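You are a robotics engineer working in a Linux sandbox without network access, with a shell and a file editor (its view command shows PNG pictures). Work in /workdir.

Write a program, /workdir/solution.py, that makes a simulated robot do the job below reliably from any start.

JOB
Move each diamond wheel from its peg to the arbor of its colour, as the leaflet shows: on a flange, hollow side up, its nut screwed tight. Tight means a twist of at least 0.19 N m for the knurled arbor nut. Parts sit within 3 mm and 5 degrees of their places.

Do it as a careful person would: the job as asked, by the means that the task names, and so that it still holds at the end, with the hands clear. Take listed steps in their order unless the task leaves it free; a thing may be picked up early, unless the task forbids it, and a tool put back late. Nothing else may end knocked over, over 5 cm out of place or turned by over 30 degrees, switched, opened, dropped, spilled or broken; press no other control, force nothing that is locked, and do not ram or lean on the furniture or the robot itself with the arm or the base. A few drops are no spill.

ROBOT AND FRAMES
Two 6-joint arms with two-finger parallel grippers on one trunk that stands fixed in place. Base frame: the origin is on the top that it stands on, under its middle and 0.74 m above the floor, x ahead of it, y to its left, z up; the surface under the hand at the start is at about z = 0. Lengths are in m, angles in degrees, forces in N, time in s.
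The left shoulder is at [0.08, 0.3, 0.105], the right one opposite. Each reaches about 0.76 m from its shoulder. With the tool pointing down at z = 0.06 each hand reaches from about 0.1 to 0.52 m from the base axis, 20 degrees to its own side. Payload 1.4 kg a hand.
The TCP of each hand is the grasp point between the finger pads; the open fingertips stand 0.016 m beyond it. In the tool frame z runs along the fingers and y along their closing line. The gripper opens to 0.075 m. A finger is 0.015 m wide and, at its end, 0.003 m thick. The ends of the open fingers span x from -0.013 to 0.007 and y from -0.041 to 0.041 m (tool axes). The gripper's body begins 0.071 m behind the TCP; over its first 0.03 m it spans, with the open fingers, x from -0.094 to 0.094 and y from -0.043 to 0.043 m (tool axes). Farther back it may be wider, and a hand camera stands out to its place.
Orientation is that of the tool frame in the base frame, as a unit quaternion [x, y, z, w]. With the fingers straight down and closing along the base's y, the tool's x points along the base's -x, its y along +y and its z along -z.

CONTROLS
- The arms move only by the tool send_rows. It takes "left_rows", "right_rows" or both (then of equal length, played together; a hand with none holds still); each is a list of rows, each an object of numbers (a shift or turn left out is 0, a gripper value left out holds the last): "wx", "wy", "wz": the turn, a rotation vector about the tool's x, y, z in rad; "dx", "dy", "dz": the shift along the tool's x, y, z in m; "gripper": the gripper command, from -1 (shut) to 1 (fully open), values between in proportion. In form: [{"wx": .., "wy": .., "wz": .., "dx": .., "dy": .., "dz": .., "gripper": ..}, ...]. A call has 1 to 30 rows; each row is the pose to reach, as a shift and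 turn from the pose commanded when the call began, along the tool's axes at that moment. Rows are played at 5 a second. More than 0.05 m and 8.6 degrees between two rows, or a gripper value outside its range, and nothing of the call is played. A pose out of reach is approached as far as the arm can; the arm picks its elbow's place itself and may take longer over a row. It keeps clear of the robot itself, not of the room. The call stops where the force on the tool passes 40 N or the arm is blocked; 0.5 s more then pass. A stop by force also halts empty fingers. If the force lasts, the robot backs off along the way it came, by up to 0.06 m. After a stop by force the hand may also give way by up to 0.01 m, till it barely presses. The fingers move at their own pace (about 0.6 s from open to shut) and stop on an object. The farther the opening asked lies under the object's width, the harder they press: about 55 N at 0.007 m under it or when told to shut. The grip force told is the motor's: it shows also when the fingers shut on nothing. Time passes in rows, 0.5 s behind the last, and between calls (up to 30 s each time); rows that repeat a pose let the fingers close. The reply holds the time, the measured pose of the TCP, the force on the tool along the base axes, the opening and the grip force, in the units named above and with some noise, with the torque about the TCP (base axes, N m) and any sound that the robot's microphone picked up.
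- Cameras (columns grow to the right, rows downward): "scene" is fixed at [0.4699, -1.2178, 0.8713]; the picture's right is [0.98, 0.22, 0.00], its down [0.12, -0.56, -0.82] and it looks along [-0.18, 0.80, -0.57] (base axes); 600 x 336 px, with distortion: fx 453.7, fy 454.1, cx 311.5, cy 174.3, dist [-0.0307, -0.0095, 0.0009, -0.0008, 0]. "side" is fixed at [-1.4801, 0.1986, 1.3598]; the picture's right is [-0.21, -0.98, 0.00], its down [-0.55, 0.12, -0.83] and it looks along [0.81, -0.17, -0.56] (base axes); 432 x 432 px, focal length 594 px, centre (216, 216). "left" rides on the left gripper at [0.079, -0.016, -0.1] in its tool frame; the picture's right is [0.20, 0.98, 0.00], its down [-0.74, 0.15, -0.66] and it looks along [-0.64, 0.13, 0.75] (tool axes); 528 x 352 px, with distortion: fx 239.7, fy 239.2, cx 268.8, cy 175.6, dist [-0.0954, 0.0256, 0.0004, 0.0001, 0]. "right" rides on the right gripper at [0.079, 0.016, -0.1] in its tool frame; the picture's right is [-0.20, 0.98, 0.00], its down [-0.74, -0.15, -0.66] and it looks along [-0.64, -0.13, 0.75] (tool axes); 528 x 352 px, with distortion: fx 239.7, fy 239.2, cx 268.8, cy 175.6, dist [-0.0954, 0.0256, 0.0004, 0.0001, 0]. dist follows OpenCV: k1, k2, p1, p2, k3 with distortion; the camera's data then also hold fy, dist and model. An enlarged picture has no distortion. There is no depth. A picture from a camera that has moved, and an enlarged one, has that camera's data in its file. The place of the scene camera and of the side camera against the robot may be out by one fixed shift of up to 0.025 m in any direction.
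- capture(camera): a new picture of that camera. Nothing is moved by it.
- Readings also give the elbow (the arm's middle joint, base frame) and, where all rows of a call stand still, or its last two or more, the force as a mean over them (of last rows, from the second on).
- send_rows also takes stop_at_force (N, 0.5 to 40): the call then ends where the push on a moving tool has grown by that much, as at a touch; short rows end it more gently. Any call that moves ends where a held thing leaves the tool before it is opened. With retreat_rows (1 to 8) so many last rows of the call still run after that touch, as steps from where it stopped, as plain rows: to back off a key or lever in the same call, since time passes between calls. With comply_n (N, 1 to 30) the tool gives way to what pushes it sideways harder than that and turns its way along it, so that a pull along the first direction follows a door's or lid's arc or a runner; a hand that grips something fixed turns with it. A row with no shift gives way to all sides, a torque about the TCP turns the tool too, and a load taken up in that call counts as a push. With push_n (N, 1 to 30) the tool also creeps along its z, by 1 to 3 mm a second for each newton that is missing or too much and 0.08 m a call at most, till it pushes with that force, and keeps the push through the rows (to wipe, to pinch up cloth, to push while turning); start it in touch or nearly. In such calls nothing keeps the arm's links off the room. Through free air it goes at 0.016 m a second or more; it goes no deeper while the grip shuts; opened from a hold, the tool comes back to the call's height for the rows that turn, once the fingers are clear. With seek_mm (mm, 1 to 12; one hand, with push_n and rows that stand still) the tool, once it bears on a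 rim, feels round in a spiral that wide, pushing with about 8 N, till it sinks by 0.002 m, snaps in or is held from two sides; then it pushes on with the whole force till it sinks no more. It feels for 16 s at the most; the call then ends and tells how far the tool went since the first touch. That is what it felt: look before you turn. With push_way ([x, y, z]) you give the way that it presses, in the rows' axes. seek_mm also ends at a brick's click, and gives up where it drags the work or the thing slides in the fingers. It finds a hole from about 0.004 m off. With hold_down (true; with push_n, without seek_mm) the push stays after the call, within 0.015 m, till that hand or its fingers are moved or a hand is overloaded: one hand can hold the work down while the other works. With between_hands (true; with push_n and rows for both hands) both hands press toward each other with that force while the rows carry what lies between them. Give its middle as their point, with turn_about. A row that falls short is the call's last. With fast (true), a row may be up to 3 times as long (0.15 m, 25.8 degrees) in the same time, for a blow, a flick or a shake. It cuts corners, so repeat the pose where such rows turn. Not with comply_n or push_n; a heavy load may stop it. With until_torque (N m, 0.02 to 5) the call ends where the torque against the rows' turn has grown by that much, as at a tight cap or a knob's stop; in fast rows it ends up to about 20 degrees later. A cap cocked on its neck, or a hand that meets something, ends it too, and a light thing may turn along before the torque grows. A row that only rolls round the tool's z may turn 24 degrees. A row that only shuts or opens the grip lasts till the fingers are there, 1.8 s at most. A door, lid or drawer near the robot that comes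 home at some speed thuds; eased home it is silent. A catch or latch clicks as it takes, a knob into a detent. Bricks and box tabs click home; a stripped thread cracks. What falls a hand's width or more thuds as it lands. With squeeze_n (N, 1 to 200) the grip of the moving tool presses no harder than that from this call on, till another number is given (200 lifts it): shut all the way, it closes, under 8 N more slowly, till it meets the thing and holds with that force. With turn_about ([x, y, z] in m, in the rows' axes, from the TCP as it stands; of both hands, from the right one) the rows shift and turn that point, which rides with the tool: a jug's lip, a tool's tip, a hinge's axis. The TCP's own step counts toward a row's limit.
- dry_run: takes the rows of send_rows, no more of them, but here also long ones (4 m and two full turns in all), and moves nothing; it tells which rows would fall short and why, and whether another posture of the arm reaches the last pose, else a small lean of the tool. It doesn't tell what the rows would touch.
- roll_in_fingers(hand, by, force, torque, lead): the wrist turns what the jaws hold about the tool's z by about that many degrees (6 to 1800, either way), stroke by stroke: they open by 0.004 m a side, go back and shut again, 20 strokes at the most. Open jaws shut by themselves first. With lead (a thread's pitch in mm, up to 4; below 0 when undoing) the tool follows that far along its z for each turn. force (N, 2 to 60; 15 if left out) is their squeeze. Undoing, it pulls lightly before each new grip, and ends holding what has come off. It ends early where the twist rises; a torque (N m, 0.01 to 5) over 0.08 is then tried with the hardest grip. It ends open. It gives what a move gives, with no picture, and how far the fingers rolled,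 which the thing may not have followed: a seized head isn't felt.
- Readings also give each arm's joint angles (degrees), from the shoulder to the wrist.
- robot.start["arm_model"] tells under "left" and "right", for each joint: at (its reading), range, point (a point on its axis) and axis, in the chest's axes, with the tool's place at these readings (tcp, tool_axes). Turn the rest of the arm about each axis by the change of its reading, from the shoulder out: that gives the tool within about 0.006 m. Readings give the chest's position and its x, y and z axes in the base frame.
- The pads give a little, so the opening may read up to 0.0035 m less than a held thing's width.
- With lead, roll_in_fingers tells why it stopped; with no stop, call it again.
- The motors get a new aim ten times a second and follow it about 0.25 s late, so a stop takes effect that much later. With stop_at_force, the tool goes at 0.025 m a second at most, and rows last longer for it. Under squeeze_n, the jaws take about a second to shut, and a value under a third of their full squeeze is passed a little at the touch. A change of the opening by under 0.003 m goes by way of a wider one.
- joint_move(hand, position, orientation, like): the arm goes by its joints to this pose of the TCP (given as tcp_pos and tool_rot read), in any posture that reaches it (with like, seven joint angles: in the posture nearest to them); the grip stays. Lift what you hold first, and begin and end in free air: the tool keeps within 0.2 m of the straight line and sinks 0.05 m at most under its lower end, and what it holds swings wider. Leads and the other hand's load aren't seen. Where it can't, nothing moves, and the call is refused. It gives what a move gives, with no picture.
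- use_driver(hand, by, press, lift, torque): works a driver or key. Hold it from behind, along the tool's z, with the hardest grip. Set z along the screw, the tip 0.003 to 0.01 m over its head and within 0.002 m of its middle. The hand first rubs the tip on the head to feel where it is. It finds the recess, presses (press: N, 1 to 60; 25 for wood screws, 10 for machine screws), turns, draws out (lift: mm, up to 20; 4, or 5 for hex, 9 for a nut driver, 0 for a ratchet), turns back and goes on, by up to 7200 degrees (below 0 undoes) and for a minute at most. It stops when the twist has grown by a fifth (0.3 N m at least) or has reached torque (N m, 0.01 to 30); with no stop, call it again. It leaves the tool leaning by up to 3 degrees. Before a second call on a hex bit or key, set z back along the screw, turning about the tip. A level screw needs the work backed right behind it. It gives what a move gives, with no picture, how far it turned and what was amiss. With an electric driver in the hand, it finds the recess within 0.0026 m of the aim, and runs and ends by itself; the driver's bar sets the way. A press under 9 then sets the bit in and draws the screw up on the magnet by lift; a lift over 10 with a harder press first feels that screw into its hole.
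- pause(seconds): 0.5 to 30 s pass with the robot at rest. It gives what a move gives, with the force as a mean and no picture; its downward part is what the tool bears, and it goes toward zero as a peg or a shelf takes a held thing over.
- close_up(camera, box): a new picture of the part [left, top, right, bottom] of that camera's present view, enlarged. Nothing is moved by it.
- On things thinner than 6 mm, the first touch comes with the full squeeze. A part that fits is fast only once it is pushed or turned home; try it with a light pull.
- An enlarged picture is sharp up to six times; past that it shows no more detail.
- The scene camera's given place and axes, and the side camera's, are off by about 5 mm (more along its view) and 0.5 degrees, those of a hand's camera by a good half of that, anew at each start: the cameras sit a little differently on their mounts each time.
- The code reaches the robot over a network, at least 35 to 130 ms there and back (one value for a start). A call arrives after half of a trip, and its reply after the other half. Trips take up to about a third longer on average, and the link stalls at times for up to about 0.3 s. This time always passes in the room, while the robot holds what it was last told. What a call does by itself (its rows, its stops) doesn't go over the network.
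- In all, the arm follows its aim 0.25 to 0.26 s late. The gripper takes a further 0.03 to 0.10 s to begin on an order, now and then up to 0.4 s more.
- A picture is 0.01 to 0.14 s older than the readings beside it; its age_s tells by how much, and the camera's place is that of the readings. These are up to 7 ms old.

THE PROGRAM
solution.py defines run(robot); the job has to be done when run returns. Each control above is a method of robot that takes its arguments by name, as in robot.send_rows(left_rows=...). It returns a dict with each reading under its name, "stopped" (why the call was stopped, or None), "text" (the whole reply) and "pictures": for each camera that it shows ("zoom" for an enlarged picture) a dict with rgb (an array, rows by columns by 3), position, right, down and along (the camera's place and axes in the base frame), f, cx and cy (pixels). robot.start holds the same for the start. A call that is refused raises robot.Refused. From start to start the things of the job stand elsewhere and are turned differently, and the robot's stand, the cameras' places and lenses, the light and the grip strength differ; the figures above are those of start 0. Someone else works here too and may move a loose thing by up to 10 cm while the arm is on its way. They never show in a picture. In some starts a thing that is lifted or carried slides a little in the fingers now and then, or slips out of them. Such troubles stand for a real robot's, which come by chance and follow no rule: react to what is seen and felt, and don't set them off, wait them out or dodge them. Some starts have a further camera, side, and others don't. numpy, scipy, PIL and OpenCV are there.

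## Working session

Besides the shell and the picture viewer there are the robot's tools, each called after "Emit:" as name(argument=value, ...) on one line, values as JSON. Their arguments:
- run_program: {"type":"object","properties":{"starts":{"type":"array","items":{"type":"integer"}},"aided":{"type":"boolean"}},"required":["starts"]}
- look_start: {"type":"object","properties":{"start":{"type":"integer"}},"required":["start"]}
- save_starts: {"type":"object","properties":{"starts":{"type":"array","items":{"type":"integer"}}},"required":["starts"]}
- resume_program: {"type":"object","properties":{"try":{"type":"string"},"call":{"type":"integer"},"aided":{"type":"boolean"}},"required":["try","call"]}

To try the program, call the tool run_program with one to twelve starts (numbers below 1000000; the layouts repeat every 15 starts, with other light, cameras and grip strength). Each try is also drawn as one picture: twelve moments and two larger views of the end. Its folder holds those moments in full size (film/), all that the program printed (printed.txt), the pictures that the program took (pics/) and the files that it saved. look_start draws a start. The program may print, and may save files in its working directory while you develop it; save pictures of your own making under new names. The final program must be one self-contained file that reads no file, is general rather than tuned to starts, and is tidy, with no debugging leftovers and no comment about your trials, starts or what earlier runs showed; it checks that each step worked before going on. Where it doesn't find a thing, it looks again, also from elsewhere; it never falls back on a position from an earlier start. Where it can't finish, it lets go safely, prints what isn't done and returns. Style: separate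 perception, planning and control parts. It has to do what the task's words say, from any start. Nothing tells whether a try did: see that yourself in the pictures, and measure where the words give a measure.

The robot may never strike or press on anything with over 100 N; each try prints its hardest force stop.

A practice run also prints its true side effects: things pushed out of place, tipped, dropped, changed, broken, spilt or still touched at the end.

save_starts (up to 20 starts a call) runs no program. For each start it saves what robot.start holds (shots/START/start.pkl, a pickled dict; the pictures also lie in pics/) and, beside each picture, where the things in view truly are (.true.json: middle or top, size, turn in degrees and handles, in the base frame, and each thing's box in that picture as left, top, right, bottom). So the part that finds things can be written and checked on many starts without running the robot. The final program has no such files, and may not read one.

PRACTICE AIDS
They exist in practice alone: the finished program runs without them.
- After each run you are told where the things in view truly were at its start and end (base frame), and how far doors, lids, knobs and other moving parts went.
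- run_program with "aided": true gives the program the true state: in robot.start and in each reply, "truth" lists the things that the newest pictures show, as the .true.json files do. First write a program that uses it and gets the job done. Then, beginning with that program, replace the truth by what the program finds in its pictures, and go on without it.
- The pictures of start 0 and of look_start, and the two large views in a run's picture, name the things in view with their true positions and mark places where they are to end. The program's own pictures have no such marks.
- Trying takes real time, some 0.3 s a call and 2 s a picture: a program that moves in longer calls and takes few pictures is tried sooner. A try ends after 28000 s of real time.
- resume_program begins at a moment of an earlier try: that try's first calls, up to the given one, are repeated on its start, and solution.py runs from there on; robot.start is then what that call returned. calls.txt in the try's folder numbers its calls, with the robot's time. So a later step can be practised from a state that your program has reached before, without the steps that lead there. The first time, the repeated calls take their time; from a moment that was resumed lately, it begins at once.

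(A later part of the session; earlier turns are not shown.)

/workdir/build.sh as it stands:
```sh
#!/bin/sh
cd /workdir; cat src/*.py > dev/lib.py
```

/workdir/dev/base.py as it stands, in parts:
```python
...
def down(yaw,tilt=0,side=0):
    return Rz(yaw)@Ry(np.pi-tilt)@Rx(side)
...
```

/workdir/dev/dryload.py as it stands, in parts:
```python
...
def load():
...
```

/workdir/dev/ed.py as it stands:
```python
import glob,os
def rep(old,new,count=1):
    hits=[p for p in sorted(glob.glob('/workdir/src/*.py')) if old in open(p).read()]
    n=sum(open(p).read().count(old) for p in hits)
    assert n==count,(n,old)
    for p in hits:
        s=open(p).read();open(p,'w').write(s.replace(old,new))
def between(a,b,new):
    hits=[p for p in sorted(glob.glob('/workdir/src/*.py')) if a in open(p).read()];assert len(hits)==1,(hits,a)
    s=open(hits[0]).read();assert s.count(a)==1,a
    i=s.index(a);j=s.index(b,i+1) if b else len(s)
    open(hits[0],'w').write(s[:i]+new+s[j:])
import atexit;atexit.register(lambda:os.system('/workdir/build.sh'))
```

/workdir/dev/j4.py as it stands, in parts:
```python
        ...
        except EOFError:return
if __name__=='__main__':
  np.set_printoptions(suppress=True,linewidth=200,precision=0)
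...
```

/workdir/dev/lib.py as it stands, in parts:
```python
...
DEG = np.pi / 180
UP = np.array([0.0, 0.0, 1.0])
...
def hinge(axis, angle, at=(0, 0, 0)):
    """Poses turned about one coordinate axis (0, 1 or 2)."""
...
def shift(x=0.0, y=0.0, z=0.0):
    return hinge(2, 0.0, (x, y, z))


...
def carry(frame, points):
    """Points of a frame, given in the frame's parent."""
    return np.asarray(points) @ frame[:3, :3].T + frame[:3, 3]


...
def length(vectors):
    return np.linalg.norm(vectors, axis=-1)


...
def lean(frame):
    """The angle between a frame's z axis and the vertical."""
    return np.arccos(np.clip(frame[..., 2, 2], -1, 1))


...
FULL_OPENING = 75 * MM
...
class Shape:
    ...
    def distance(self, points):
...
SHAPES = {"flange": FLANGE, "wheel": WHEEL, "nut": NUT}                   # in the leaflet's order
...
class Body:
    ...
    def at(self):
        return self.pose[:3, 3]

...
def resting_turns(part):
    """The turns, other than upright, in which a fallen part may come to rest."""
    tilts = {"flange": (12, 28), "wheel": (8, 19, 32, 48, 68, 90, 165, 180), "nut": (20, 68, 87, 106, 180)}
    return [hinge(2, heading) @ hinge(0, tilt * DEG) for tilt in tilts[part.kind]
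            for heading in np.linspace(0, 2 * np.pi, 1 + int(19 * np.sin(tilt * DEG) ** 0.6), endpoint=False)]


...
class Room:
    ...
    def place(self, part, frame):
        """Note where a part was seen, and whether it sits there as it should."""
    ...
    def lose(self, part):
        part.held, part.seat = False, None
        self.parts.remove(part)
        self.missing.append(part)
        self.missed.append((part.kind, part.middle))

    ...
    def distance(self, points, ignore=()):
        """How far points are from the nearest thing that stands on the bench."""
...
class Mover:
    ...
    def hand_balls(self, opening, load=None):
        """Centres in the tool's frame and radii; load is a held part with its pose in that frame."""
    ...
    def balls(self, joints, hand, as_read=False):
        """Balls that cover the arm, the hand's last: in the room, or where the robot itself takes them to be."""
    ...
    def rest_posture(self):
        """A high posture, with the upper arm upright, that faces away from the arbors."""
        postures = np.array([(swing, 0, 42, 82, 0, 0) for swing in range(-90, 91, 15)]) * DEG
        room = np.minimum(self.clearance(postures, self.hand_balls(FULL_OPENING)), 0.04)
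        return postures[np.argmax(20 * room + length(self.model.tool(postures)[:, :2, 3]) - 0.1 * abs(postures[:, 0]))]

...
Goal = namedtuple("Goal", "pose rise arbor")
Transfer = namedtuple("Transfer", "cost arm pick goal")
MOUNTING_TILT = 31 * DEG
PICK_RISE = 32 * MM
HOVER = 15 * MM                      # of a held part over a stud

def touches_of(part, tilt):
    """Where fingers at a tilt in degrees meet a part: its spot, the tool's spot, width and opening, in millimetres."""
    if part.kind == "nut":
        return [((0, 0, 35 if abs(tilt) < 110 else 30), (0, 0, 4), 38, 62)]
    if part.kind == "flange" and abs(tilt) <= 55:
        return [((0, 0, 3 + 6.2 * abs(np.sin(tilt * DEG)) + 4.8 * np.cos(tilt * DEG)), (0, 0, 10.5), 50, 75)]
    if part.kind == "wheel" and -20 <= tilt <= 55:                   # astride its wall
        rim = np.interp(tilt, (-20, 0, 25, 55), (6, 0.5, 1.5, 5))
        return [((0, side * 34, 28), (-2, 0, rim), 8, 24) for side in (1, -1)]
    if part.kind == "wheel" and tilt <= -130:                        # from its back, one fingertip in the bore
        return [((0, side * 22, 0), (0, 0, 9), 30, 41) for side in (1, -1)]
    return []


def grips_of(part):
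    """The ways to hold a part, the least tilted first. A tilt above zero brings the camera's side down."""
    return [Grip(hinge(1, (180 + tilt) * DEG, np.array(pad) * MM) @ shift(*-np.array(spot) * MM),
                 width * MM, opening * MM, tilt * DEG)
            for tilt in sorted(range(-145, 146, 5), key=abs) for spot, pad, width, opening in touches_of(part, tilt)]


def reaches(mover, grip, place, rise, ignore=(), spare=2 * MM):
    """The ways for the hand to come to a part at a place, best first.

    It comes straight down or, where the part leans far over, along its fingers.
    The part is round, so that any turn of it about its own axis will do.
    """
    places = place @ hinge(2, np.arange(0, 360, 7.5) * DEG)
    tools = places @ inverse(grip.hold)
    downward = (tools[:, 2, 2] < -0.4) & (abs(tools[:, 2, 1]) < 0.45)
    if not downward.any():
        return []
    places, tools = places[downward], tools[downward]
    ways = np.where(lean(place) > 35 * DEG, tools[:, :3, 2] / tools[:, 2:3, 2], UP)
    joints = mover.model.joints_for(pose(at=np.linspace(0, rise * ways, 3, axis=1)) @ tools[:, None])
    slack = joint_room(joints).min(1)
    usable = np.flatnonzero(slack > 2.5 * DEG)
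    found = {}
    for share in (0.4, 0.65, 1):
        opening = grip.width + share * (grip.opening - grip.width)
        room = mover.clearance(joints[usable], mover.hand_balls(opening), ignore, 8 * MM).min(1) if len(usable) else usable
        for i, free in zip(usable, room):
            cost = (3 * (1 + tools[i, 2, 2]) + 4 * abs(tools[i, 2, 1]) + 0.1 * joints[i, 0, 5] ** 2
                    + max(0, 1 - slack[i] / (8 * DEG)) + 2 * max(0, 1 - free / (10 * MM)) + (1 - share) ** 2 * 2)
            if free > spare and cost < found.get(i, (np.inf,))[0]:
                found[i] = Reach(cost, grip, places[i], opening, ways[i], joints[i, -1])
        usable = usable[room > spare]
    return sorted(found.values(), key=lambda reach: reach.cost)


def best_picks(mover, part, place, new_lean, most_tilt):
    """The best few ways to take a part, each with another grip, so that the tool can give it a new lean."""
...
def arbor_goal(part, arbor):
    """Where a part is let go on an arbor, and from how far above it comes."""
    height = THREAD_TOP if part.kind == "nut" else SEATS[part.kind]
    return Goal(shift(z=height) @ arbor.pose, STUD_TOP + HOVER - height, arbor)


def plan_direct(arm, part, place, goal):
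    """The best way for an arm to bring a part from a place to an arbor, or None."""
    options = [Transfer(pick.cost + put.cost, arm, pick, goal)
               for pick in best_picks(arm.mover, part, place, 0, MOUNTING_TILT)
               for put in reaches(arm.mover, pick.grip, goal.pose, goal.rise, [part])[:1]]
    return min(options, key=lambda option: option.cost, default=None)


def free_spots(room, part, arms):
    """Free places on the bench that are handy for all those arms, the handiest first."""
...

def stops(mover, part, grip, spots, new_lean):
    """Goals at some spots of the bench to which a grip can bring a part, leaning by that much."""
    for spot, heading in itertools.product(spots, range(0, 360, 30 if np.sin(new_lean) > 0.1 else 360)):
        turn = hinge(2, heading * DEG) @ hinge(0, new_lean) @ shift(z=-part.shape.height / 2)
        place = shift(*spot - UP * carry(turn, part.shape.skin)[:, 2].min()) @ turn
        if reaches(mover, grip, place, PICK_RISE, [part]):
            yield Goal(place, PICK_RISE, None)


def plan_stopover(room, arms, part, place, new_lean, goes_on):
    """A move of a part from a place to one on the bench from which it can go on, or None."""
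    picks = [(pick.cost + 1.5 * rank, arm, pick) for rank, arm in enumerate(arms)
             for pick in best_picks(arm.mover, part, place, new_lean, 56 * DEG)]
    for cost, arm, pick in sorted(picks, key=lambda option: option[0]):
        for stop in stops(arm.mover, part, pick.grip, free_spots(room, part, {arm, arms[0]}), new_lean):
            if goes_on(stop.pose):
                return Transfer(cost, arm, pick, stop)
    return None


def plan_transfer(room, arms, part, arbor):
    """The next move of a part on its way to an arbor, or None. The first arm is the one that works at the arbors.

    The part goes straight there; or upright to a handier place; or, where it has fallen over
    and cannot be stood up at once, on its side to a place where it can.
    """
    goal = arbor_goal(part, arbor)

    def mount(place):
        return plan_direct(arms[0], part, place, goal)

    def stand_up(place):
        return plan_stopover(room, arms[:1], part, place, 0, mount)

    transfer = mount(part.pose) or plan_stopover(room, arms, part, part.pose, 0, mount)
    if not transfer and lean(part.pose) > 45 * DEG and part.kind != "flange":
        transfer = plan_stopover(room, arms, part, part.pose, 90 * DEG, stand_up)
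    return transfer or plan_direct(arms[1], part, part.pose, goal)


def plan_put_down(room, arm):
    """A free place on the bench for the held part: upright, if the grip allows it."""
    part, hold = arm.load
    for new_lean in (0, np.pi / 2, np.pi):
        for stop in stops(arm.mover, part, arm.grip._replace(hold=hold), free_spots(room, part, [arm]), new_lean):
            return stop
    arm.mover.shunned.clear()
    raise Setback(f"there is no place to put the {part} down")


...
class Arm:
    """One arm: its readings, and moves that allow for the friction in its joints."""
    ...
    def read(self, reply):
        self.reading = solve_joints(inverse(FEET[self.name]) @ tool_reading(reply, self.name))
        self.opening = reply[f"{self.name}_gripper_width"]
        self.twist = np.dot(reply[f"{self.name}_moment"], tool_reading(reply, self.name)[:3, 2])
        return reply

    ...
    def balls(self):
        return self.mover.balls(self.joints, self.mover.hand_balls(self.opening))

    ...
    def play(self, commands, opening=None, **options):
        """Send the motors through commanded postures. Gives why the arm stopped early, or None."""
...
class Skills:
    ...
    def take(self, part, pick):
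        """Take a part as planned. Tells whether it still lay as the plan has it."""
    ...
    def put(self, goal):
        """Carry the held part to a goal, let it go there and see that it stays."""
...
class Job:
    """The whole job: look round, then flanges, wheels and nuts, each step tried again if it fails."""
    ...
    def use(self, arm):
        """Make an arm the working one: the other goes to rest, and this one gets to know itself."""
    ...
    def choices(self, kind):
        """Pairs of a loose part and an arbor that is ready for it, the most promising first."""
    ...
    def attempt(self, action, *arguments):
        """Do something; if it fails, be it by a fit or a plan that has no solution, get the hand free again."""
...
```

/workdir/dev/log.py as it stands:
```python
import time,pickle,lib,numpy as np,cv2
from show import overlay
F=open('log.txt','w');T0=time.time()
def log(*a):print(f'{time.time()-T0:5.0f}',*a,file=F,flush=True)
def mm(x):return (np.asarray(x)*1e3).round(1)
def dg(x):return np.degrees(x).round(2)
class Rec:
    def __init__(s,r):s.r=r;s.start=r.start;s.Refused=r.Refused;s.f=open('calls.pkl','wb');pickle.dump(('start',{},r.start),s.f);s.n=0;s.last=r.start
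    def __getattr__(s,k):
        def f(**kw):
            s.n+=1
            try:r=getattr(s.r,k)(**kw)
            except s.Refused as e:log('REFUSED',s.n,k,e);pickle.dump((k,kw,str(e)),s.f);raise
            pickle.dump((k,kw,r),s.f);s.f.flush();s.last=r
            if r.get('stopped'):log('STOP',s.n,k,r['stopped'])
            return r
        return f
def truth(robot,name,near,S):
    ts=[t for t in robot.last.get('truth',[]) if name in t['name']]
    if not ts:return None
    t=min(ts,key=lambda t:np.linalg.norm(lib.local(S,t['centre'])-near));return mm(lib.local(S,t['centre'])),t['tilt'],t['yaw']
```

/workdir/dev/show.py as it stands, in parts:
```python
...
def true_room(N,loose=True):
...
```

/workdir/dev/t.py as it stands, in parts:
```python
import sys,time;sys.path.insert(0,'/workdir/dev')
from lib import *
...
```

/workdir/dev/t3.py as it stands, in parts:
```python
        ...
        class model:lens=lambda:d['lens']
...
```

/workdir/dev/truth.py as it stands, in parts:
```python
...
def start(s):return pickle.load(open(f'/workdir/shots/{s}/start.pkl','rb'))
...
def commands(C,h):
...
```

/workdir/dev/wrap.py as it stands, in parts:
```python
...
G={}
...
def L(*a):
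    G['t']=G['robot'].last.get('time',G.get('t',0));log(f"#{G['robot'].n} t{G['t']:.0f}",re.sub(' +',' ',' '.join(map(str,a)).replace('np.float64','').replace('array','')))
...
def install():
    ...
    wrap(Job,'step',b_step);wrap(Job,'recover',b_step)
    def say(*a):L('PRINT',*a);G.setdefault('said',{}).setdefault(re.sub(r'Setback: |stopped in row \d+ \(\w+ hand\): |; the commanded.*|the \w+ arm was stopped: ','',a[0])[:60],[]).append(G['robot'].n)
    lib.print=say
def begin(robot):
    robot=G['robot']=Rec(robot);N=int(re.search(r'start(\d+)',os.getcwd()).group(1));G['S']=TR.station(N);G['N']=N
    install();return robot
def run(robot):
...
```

```bash
cd /workdir/dev && cat > t4.py <<'EOF'
import sys,time;sys.path.insert(0,'/workdir/dev')
from lib import *
import truth as TR
from show import true_room
from multiprocessing import Pool
class R:
    def pause(s,**k):return s.start
def one(a):
    kind,tilt,seed=a;rng=np.random.default_rng(seed);N=seed%15
    r=R();r.start=TR.start(N);room=true_room(N);job=Job(r,room)
    a,b=job.arms
    for x,y in((a,b),(b,a)):x.mover.other_arm=y.mover.balls(y.mover.rest_posture(),y.mover.hand_balls(FULL_OPENING))
    for k in list(SHAPES)[:list(SHAPES).index(kind)]:
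        for i in range(3):
            part,arbor=job.choices(k)[0];room.place(part,arbor_goal(part,arbor).pose)
    ch=job.choices(kind);part,arbor=ch[rng.integers(len(ch))];at=part.at.copy()
    while True:
        u=rng.random();spot=(at*u+arbor.at*(1-u)+rng.normal(0,.04,3))*(1,1,0)
        turn=hinge(2,rng.uniform(0,7))@hinge(0,tilt*DEG)@shift(z=-part.shape.height/2)
        for z in(0,.0085,.0125):
            P=shift(*spot+UP*(z-carry(turn,part.shape.skin)[:,2].min()))@turn
            ok=room.distance(carry(P,part.shape.skin),[part]).min()>0
            if ok:break
        if ok:break
    room.place(part,P);out=f'{kind}{tilt} L{N} {np.round(spot[:2],2)} r{length(spot-a.model.foot[:3,3]):.2f}';T=time.time()
    for i in range(4):
        tr=plan_transfer(room,job.arms,part,arbor)
        if tr is None:out+=' NONE';break
        out+=f' | {tr.arm.name[0]} {tr.cost:.1f} t{round(tr.pick.grip.tilt/DEG)}'
        if tr.goal.arbor:break
        room.place(part,tr.goal.pose)
    return out+f' {time.time()-T:.0f}s'
if __name__=='__main__':
    for o in Pool(2).imap(one,[(k,t,s) for k,t in eval(sys.argv[1]) for s in range(int(sys.argv[2]))]):print(o,flush=True)
EOF
OMP_NUM_THREADS=1 timeout 550 python t4.py "[('nut',90),('nut',180),('wheel',180),('wheel',90),('wheel',30)]" 10
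```

```text
nut90 L0 [0.2  0.05] r0.43 | r 0.4 t-90 | r 2.3 t45 | r 0.3 t0 3s
nut90 L1 [ 0.09 -0.17] r0.24 | r 0.0 t90 | r 2.3 t-45 | r 0.3 t0 3s
nut90 L2 [ 0.07 -0.07] r0.29 | r 3.2 t-45 | r 0.3 t0 1s
nut90 L3 [0.08 0.08] r0.38 | r 1.3 t-85 | r 2.4 t-50 | r 0.3 t0 3s
nut90 L4 [0.32 0.2 ] r0.62 | r 2.6 t-50 | r 0.3 t0 2s
nut90 L5 [0.27 0.08] r0.53 | r 0.7 t110 | r 2.2 t45 | r 0.4 t5 3s
nut90 L6 [0.27 0.05] r0.48 | r 2.2 t-45 | r 0.3 t0 2s
nut90 L7 [0.29 0.14] r0.59 NONE 0s
nut90 L8 [0.21 0.23] r0.58 NONE 0s
nut90 L9 [ 0.08 -0.01] r0.19 NONE 1s
nut180 L0 [0.2  0.05] r0.43 NONE 0s
nut180 L1 [ 0.09 -0.17] r0.24 | r 2.2 t-135 | r 4.6 t55 | r 0.3 t0 3s
nut180 L2 [ 0.07 -0.07] r0.29 | r 2.4 t-130 | r 5.0 t55 | r 0.3 t0 2s
nut180 L3 [0.08 0.08] r0.38 NONE 0s
nut180 L4 [0.32 0.2 ] r0.62 | r 2.2 t-140 | r 4.1 t55 | r 0.3 t0 2s
nut180 L5 [0.27 0.08] r0.53 | r 2.4 t-140 | r 3.2 t55 | r 0.4 t5 3s
nut180 L6 [0.27 0.05] r0.48 | r 2.2 t-135 | r 4.7 t55 | r 0.3 t0 3s
nut180 L7 [0.29 0.14] r0.59 | r 2.6 t-140 | r 4.7 t55 | r 0.3 t0 3s
nut180 L8 [0.21 0.23] r0.58 NONE 0s
nut180 L9 [ 0.2  -0.13] r0.21 | l 2.2 t-135 | l 2.6 t-55 | l 0.3 t0 3s
wheel180 L0 [0.06 0.04] r0.34 | r 2.1 t-130 | r 2.5 t55 | r 0.4 t0 5s
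wheel180 L1 [0.01 0.09] r0.40 | r 2.1 t-130 | r 5.2 t30 2s
wheel180 L2 [0.08 0.09] r0.43 | r 2.1 t-130 | r 5.1 t30 2s
wheel180 L3 [0.06 0.05] r0.34 | r 2.1 t-130 | r 4.0 t55 | r 0.4 t0 5s
wheel180 L4 [0.07 0.09] r0.39 | r 2.1 t-130 | r 3.3 t55 | r 0.4 t0 5s
wheel180 L5 [0.14 0.08] r0.45 | r 2.1 t-130 | r 3.8 t55 | r 0.4 t0 4s
wheel180 L6 [-0.19  0.04] r0.31 | r 2.1 t-130 | r 5.9 t30 2s
wheel180 L7 [0.11 0.09] r0.45 | r 2.2 t-135 | r 2.9 t55 | r 0.4 t0 4s
wheel180 L8 [0.07 0.13] r0.42 | r 2.2 t-140 | r 4.0 t55 | r 0.4 t0 5s
wheel180 L9 [-0.08  0.11] r0.29 | l 2.2 t-135 | l 6.6 t30 2s
wheel90 L0 [0.06 0.04] r0.34 NONE 0s
wheel90 L1 [0.01 0.09] r0.40 NONE 0s
wheel90 L2 [ 0.02 -0.05] r0.28 | r 4.7 t30 0s
wheel90 L3 [0.05 0.03] r0.33 NONE 0s
wheel90 L4 [0.13 0.1 ] r0.43 NONE 0s
wheel90 L5 [-0.01  0.06] r0.38 | r 4.3 t55 | r 0.4 t0 3s
wheel90 L6 [-0.19  0.04] r0.31 | r 6.7 t55 | r 0.4 t0 2s
wheel90 L7 [0.11 0.09] r0.45 NONE 0s
wheel90 L8 [0.09 0.1 ] r0.41 | r 4.3 t-130 | r 4.0 t55 | r 0.4 t0 4s
wheel90 L9 [-0.01  0.07] r0.24 NONE 0s
wheel30 L0 [0.06 0.04] r0.34 | r 0.8 t-5 1s
wheel30 L1 [0.01 0.09] r0.40 | r 1.8 t30 0s
wheel30 L2 [0.06 0.04] r0.38 | r 1.5 t25 1s
wheel30 L3 [0.05 0.03] r0.33 | r 1.1 t25 1s
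wheel30 L4 [0.07 0.09] r0.39 | r 1.4 t30 0s
wheel30 L5 [-0.01  0.06] r0.38 | r 0.8 t-5 1s
wheel30 L6 [-0.19  0.04] r0.31 | r 0.9 t15 1s
wheel30 L7 [0.11 0.09] r0.45 | r 0.8 t-5 1s
wheel30 L8 [0.09 0.1 ] r0.41 | r 1.2 t25 1s
wheel30 L9 [-0.01  0.07] r0.24 | l 0.7 t-5 1s
```

```bash
cd /workdir/dev && cat > e3.py <<'EOF'
from ed import *
rep("-20 <= tilt <= 55:  ","-20 <= tilt <= 50:  ")
rep("(-20, 0, 25, 55), (6, 0.5, 1.5, 5)","(-20, 0, 25, 50), (6, 0.5, 1.5, 4.5)")
rep("tilt <= -130:","tilt <= -135:")
between('def grips_of(part):','def reaches(','''def grips_of(part):
    """The ways to hold a part: across it, the least tilted first, and from face to face.

    A tilt above zero brings the camera's side of the hand down.
    """
    across = [Grip(hinge(1, (180 + tilt) * DEG, np.array(pad) * MM) @ shift(*-np.array(spot) * MM),
                   width * MM, opening * MM, tilt * DEG)
              for tilt in sorted(range(-180, 180, 5), key=abs) for spot, pad, width, opening in touches_of(part, tilt)]
    radius, height = part.shape.radius, part.shape.height
    return across + [Grip(hinge(0, np.pi / 2, (0, height / 2, radius - 3 * MM)), height, height + 0.022, np.pi / 2)]


''')
rep("(tools[:, 2, 2] < -0.4) &","(tools[:, 2, 2] < -0.55) &")
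between('def stops(mover','def plan_put_down(','''def stops(mover, part, grip, spots, new_lean):
    """Places at some spots of the bench to which a grip can bring a part, leaning by that much; with their costs."""
    for spot, heading in itertools.product(spots, range(0, 360, 30 if np.sin(new_lean) > 0.1 else 360)):
        turn = hinge(2, heading * DEG) @ hinge(0, new_lean) @ shift(z=-part.shape.height / 2)
        place = shift(*spot - UP * carry(turn, part.shape.skin)[:, 2].min()) @ turn
        for way in reaches(mover, grip, place, PICK_RISE, [part])[:1]:
            yield way.cost, place


def plan_stopover(room, arms, part, place, goal, new_lean):
    """A move of a part from a place to one on the bench from which it can go on to a goal, or None."""
    def onward(stop):
        if new_lean:
            return plan_stopover(room, arms[:1], part, stop, goal, new_lean - np.pi / 2)
        return plan_direct(arms[0], part, stop, goal)

    picks = [(pick.cost + 1.5 * rank, arm, pick) for rank, arm in enumerate(arms)
             for pick in best_picks(arm.mover, part, place, new_lean, 56 * DEG)]
    for cost, arm, pick in sorted(picks, key=lambda option: option[0]):
        options = []
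        for put_cost, stop in stops(arm.mover, part, pick.grip, free_spots(room, part, {arm, arms[0]}), new_lean):
            later = onward(stop)
            if later:
                options.append(Transfer(cost + put_cost + later.cost, arm, pick, Goal(stop, PICK_RISE, None)))
            if len(options) > 5 * np.sin(new_lean):                  # on its side, the heading matters
                break
        if options:
            return min(options, key=lambda option: option.cost)
    return None


def plan_transfer(room, arms, part, arbor):
    """The next move of a part on its way to an arbor, or None. The first arm is the one that works at the arbors.

    The part goes straight there, or else to a handier place, turned as far upright as it can be.
    """
    goal = arbor_goal(part, arbor)
    transfer = plan_direct(arms[0], part, part.pose, goal)
    for new_lean in RESTING_LEANS:
        if not transfer and new_lean < lean(part.pose) + 50 * DEG:
            transfer = plan_stopover(room, arms, part, part.pose, goal, new_lean)
    return transfer or plan_direct(arms[1], part, part.pose, goal)


''')
rep('''    for new_lean in (0, np.pi / 2, np.pi):
        for stop in stops(arm.mover, part, arm.grip._replace(hold=hold), free_spots(room, part, [arm]), new_lean):
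            return stop
''','''    for new_lean in RESTING_LEANS:
        for _, stop in stops(arm.mover, part, arm.grip._replace(hold=hold), free_spots(room, part, [arm]), new_lean):
            return Goal(stop, PICK_RISE, None)
''')
rep("MOUNTING_TILT = 31 * DEG\n","MOUNTING_TILT = 31 * DEG\nRESTING_LEANS = 0, np.pi / 2, np.pi  # upright, on its side, upside down\n")
rep('"flange": (12, 28),','"flange": (12, 28, 60, 88),')
EOF
python e3.py && OMP_NUM_THREADS=1 timeout 550 python t4.py "[('nut',90),('nut',180),('wheel',180),('wheel',90),('flange',90)]" 10
```

```text
nut90 L0 [0.2  0.05] r0.43 | r 3.8 t-90 | r 3.4 t-45 | r 0.3 t0 8s
nut90 L1 [ 0.09 -0.17] r0.24 | r 3.6 t90 | r 3.4 t45 | r 0.3 t0 8s
nut90 L2 [ 0.07 -0.07] r0.29 | r 4.6 t-45 | r 0.3 t0 2s
nut90 L3 [0.08 0.08] r0.38 | r 5.3 t90 | r 4.1 t-50 | r 0.3 t0 7s
nut90 L4 [0.32 0.2 ] r0.62 | r 4.1 t-50 | r 0.3 t0 2s
nut90 L5 [0.27 0.08] r0.53 | r 5.2 t110 | r 4.1 t55 | r 0.4 t5 7s
nut90 L6 [0.27 0.05] r0.48 | r 3.8 t-45 | r 0.3 t0 2s
nut90 L7 [0.29 0.14] r0.59 NONE 0s
nut90 L8 [0.21 0.23] r0.58 NONE 0s
nut90 L9 [ 0.08 -0.01] r0.19 | l 5.9 t90 | l 5.3 t-55 | l 0.3 t0 7s
nut180 L0 [0.2  0.05] r0.43 | r 7.5 t-175 | r 7.4 t-135 | r 3.9 t-50 | r 0.3 t0 10s
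nut180 L1 [ 0.09 -0.17] r0.24 | r 7.7 t-135 | r 4.5 t55 | r 0.3 t0 7s
nut180 L2 [ 0.07 -0.07] r0.29 | r 7.2 t-130 | r 3.9 t-50 | r 0.3 t0 9s
nut180 L3 [0.08 0.08] r0.38 | r 7.2 t-180 | r 7.1 t-135 | r 4.0 t55 | r 0.3 t0 15s
nut180 L4 [0.32 0.2 ] r0.62 | r 9.2 t-140 | r 4.4 t55 | r 0.3 t0 6s
nut180 L5 [0.27 0.08] r0.53 | r 9.7 t-140 | r 4.8 t-55 | r 0.4 t5 5s
nut180 L6 [0.27 0.05] r0.48 | r 6.6 t-135 | r 3.4 t45 | r 0.3 t0 8s
nut180 L7 [0.29 0.14] r0.59 | r 9.3 t-140 | r 4.1 t55 | r 0.3 t0 5s
nut180 L8 [0.21 0.23] r0.58 NONE 0s
nut180 L9 [ 0.2  -0.13] r0.21 | l 6.6 t-135 | l 3.4 t45 | l 0.3 t0 8s
wheel180 L0 [0.06 0.04] r0.34 | r 7.1 t-135 | r 3.9 t50 | r 0.4 t0 11s
wheel180 L1 [0.01 0.09] r0.40 | r 8.0 t-135 | r 4.8 t50 | r 0.4 t0 13s
wheel180 L2 [0.08 0.09] r0.43 | r 7.3 t-135 | r 4.2 t50 | r 0.4 t0 13s
wheel180 L3 [0.06 0.05] r0.34 | r 7.8 t-135 | r 3.8 t50 | r 0.4 t0 12s
wheel180 L4 [0.07 0.09] r0.39 | r 7.1 t-135 | r 3.9 t50 | r 0.4 t0 11s
wheel180 L5 [0.14 0.08] r0.45 | r 7.2 t-135 | r 3.8 t50 | r 0.4 t0 11s
wheel180 L6 [-0.19  0.04] r0.31 | r 7.7 t-135 | r 4.3 t50 | r 0.4 t0 9s
wheel180 L7 [0.11 0.09] r0.45 | r 7.6 t-135 | r 3.5 t45 | r 0.4 t0 11s
wheel180 L8 [0.07 0.13] r0.42 | r 7.9 t-140 | r 4.1 t50 | r 0.4 t0 9s
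wheel180 L9 [-0.08  0.11] r0.29 | l 7.2 t-135 | l 4.0 t50 | l 0.4 t0 9s
wheel90 L0 [0.06 0.04] r0.34 | r 3.2 t90 | r 3.2 t35 | r 0.4 t0 10s
wheel90 L1 [0.01 0.09] r0.40 | r 3.4 t90 | r 3.2 t35 | r 0.4 t0 9s
wheel90 L2 [ 0.02 -0.05] r0.28 | r 3.8 t40 | r 0.4 t0 2s
wheel90 L3 [0.05 0.03] r0.33 | r 3.5 t90 | r 3.3 t35 | r 0.4 t0 9s
wheel90 L4 [0.13 0.1 ] r0.43 | r 3.8 t90 | r 3.2 t35 | r 0.4 t0 9s
wheel90 L5 [-0.01  0.06] r0.38 | r 6.7 t50 | r 0.4 t0 2s
wheel90 L6 [-0.19  0.04] r0.31 | r 3.3 t90 | r 3.3 t40 | r 0.4 t0 9s
wheel90 L7 [0.11 0.09] r0.45 | r 3.6 t90 | r 3.1 t35 | r 0.4 t0 10s
wheel90 L8 [0.09 0.1 ] r0.41 | r 3.2 t90 | r 3.1 t35 | r 0.4 t0 10s
wheel90 L9 [-0.01  0.07] r0.24 | l 3.5 t90 | l 3.3 t40 | l 0.4 t0 11s
flange90 L0 [-0.05  0.08] r0.34 | r 3.7 t-45 | r 0.0 t0 1s
flange90 L1 [-0.31  0.07] r0.43 | l 4.4 t40 | r 0.0 t0 1s
flange90 L2 [-0.14 -0.1 ] r0.21 | l 7.2 t-45 | r 0.9 t-15 2s
flange90 L3 [-0.05  0.05] r0.31 | l 7.7 t-45 | r 0.0 t0 2s
flange90 L4 [-0.03  0.09] r0.35 | r 3.7 t90 | r 2.9 t40 | r 0.0 t0 6s
flange90 L5 [-0.05  0.14] r0.45 | l 5.4 t-45 | r 0.0 t0 2s
flange90 L6 [-0.19  0.02] r0.29 | r 3.1 t90 | r 3.0 t-40 | r 0.1 t5 7s
flange90 L7 [-0.25  0.14] r0.47 | r 3.8 t-45 | r 0.0 t0 1s
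flange90 L8 [-0.36  0.15] r0.48 | l 7.4 t50 | r 0.0 t0 1s
flange90 L9 [0.03 0.05] r0.23 | l 3.2 t90 | l 3.0 t-40 | l 0.0 t0 9s
```

```bash
cd /workdir/dev && cat > stress.py <<'EOF'
"""Practice only: put parts in odd poses so that the recoveries get exercised."""
import lib
from lib import *
def drops(G,L,N,prob):
    rng=np.random.default_rng(N);done=set();play=Arm.play
    def p(arm,commands,opening=None,**o):
        import sys
        if arm.load and sys._getframe(2).f_code.co_name=='g' and len(commands)>12 and G.get('travel') and arm.load[0] not in done:
            done.add(arm.load[0])
            if rng.random()<prob[arm.load[0].kind]:
                k=int(rng.integers(1,len(commands)-4));L('INJECTED DROP',arm.load[0],k,len(commands))
                play(arm,commands[:k]);play(arm,commands[k:k+2]+commands[k+1:k+2]*2,min(.075,arm.grip.width+rng.uniform(.005,.02)))
                play(arm,commands[k+1:k+2]*4,0);arm.in_step=False
                return 'injected'
        return play(arm,commands,opening,**o)
    Arm.play=p
    tt=Arm.travel_to
    def t(*a,**k):
        G['travel']=True
        try:return tt(*a,**k)
        finally:G['travel']=False
    Arm.travel_to=t
def upset(G,L,N):
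    step=Job.step;done=set();rng=np.random.default_rng(N)
    def force(job,part,new_lean,then):
        arm=job.arms[0];sk=job.use(arm)
        for pick in best_picks(arm.mover,part,part.pose,new_lean,56*DEG):
            opts=[]
            for c,stop in stops(arm.mover,part,pick.grip,free_spots(job.room,part,[arm]),new_lean):
                nxt=[0] if then is None else [p.cost for p in best_picks(arm.mover,part,stop,then,56*DEG)]
                if nxt:opts.append((c+nxt[0]+rng.random(),stop))
                if len(opts)>8:break
            if opts:
                stop=min(opts,key=lambda o:o[0])[1];L('FORCE',part,round(new_lean/DEG),round(pick.grip.tilt/DEG),(stop[:3,3]*1e3).round())
                if sk.take(part,pick):sk.put(Goal(stop,PICK_RISE,None))
                return
        L('FORCE none')
    def s(job,kind):
        if kind not in done and job.choices(kind):
            done.add(kind);part=job.choices(kind)[0][0]
            seq=[np.pi/2] if kind=='flange' or N%3==0 else [np.pi/2,np.pi]
            for a,b in zip(seq,seq[1:]+[None]):
                for _ in range(3):
                    if part in job.room.parts and lean(part.pose)<a-.3:job.attempt(force,job,part,a,b)
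            if part in job.room.parts:job.room.lose(part)
        return step(job,kind)
    Job.step=s
def install(G,L,N):
    if 1000<=N<2000:drops(G,L,N,dict(flange=.5,wheel=1,nut=1))
    if 2000<=N<3000:upset(G,L,N)
EOF
python - <<'EOF'
s=open('wrap.py').read()
s=s.replace("    install();return robot","    install();import stress;stress.install(G,L,N);return robot")
s=s.replace("""    def say(*a):L('PRINT',*a);""","""    def say(*a):
        if sys.exc_info()[0] in(ValueError,IndexError,np.linalg.LinAlgError):L(traceback.format_exc())
        L('PRINT',*a);""")
open('wrap.py','w').write(s)
EOF
cat truth.py; cat ../solution.py
```

```text
from base import *
import json,glob
def things(s):
    d={}
    for f in [f for k in range(s%15,200,15) for f in glob.glob(f'/workdir/shots/{k}/pics/*.true.json')]:
        for t in json.load(open(f))['things']:
            if not any(t['name']==u['name'] and np.linalg.norm(np.subtract(t['centre'],u['centre']))<.005 for u in d.values()):d[(t['name'],tuple(t['centre']))]=t
    return list(d.values())
def station(s):
    tr={t['name']:t for t in things(s)};g=tr['green diamond wheel']
    return T(Rz(np.radians(round(g['yaw']/45)*45)),g['centre'][:2]+[0])@T(p=(0,-.145,0))
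def start(s):return pickle.load(open(f'/workdir/shots/{s}/start.pkl','rb'))
def calls(run):
    f=open(sorted(glob.glob(f'/workdir/runs/{run}*/calls.pkl'),key=len)[0],'rb');out=[]
    while True:
        try:out.append(pickle.load(f))
        except (EOFError,pickle.UnpicklingError):return out
def commands(C,h):
    import lib
    cmd=None;out=[]
    for n,(k,kw,r) in enumerate(C):
        if isinstance(r,str):continue
        if k=='joint_move' and kw['hand']==h:cmd=T(Ro.from_quat(kw['orientation']).as_matrix(),kw['position']);P=[cmd]
        elif k=='send_rows' and h+'_rows' in kw:P=[cmd@T(ex([w['wx'],w['wy'],w['wz']]),[w['dx'],w['dy'],w['dz']]) for w in kw[h+'_rows']];cmd=P[-1]
        else:continue
        out.append((n,r['time'],lib.solve_joints(inv(lib.FEET[h])@np.array(P)),lib.solve_joints(inv(lib.FEET[h])@readT(h,r)),readq(h,r),r))
    return out
import sys;sys.path.insert(0,"/workdir/dev")
from wrap import run
```

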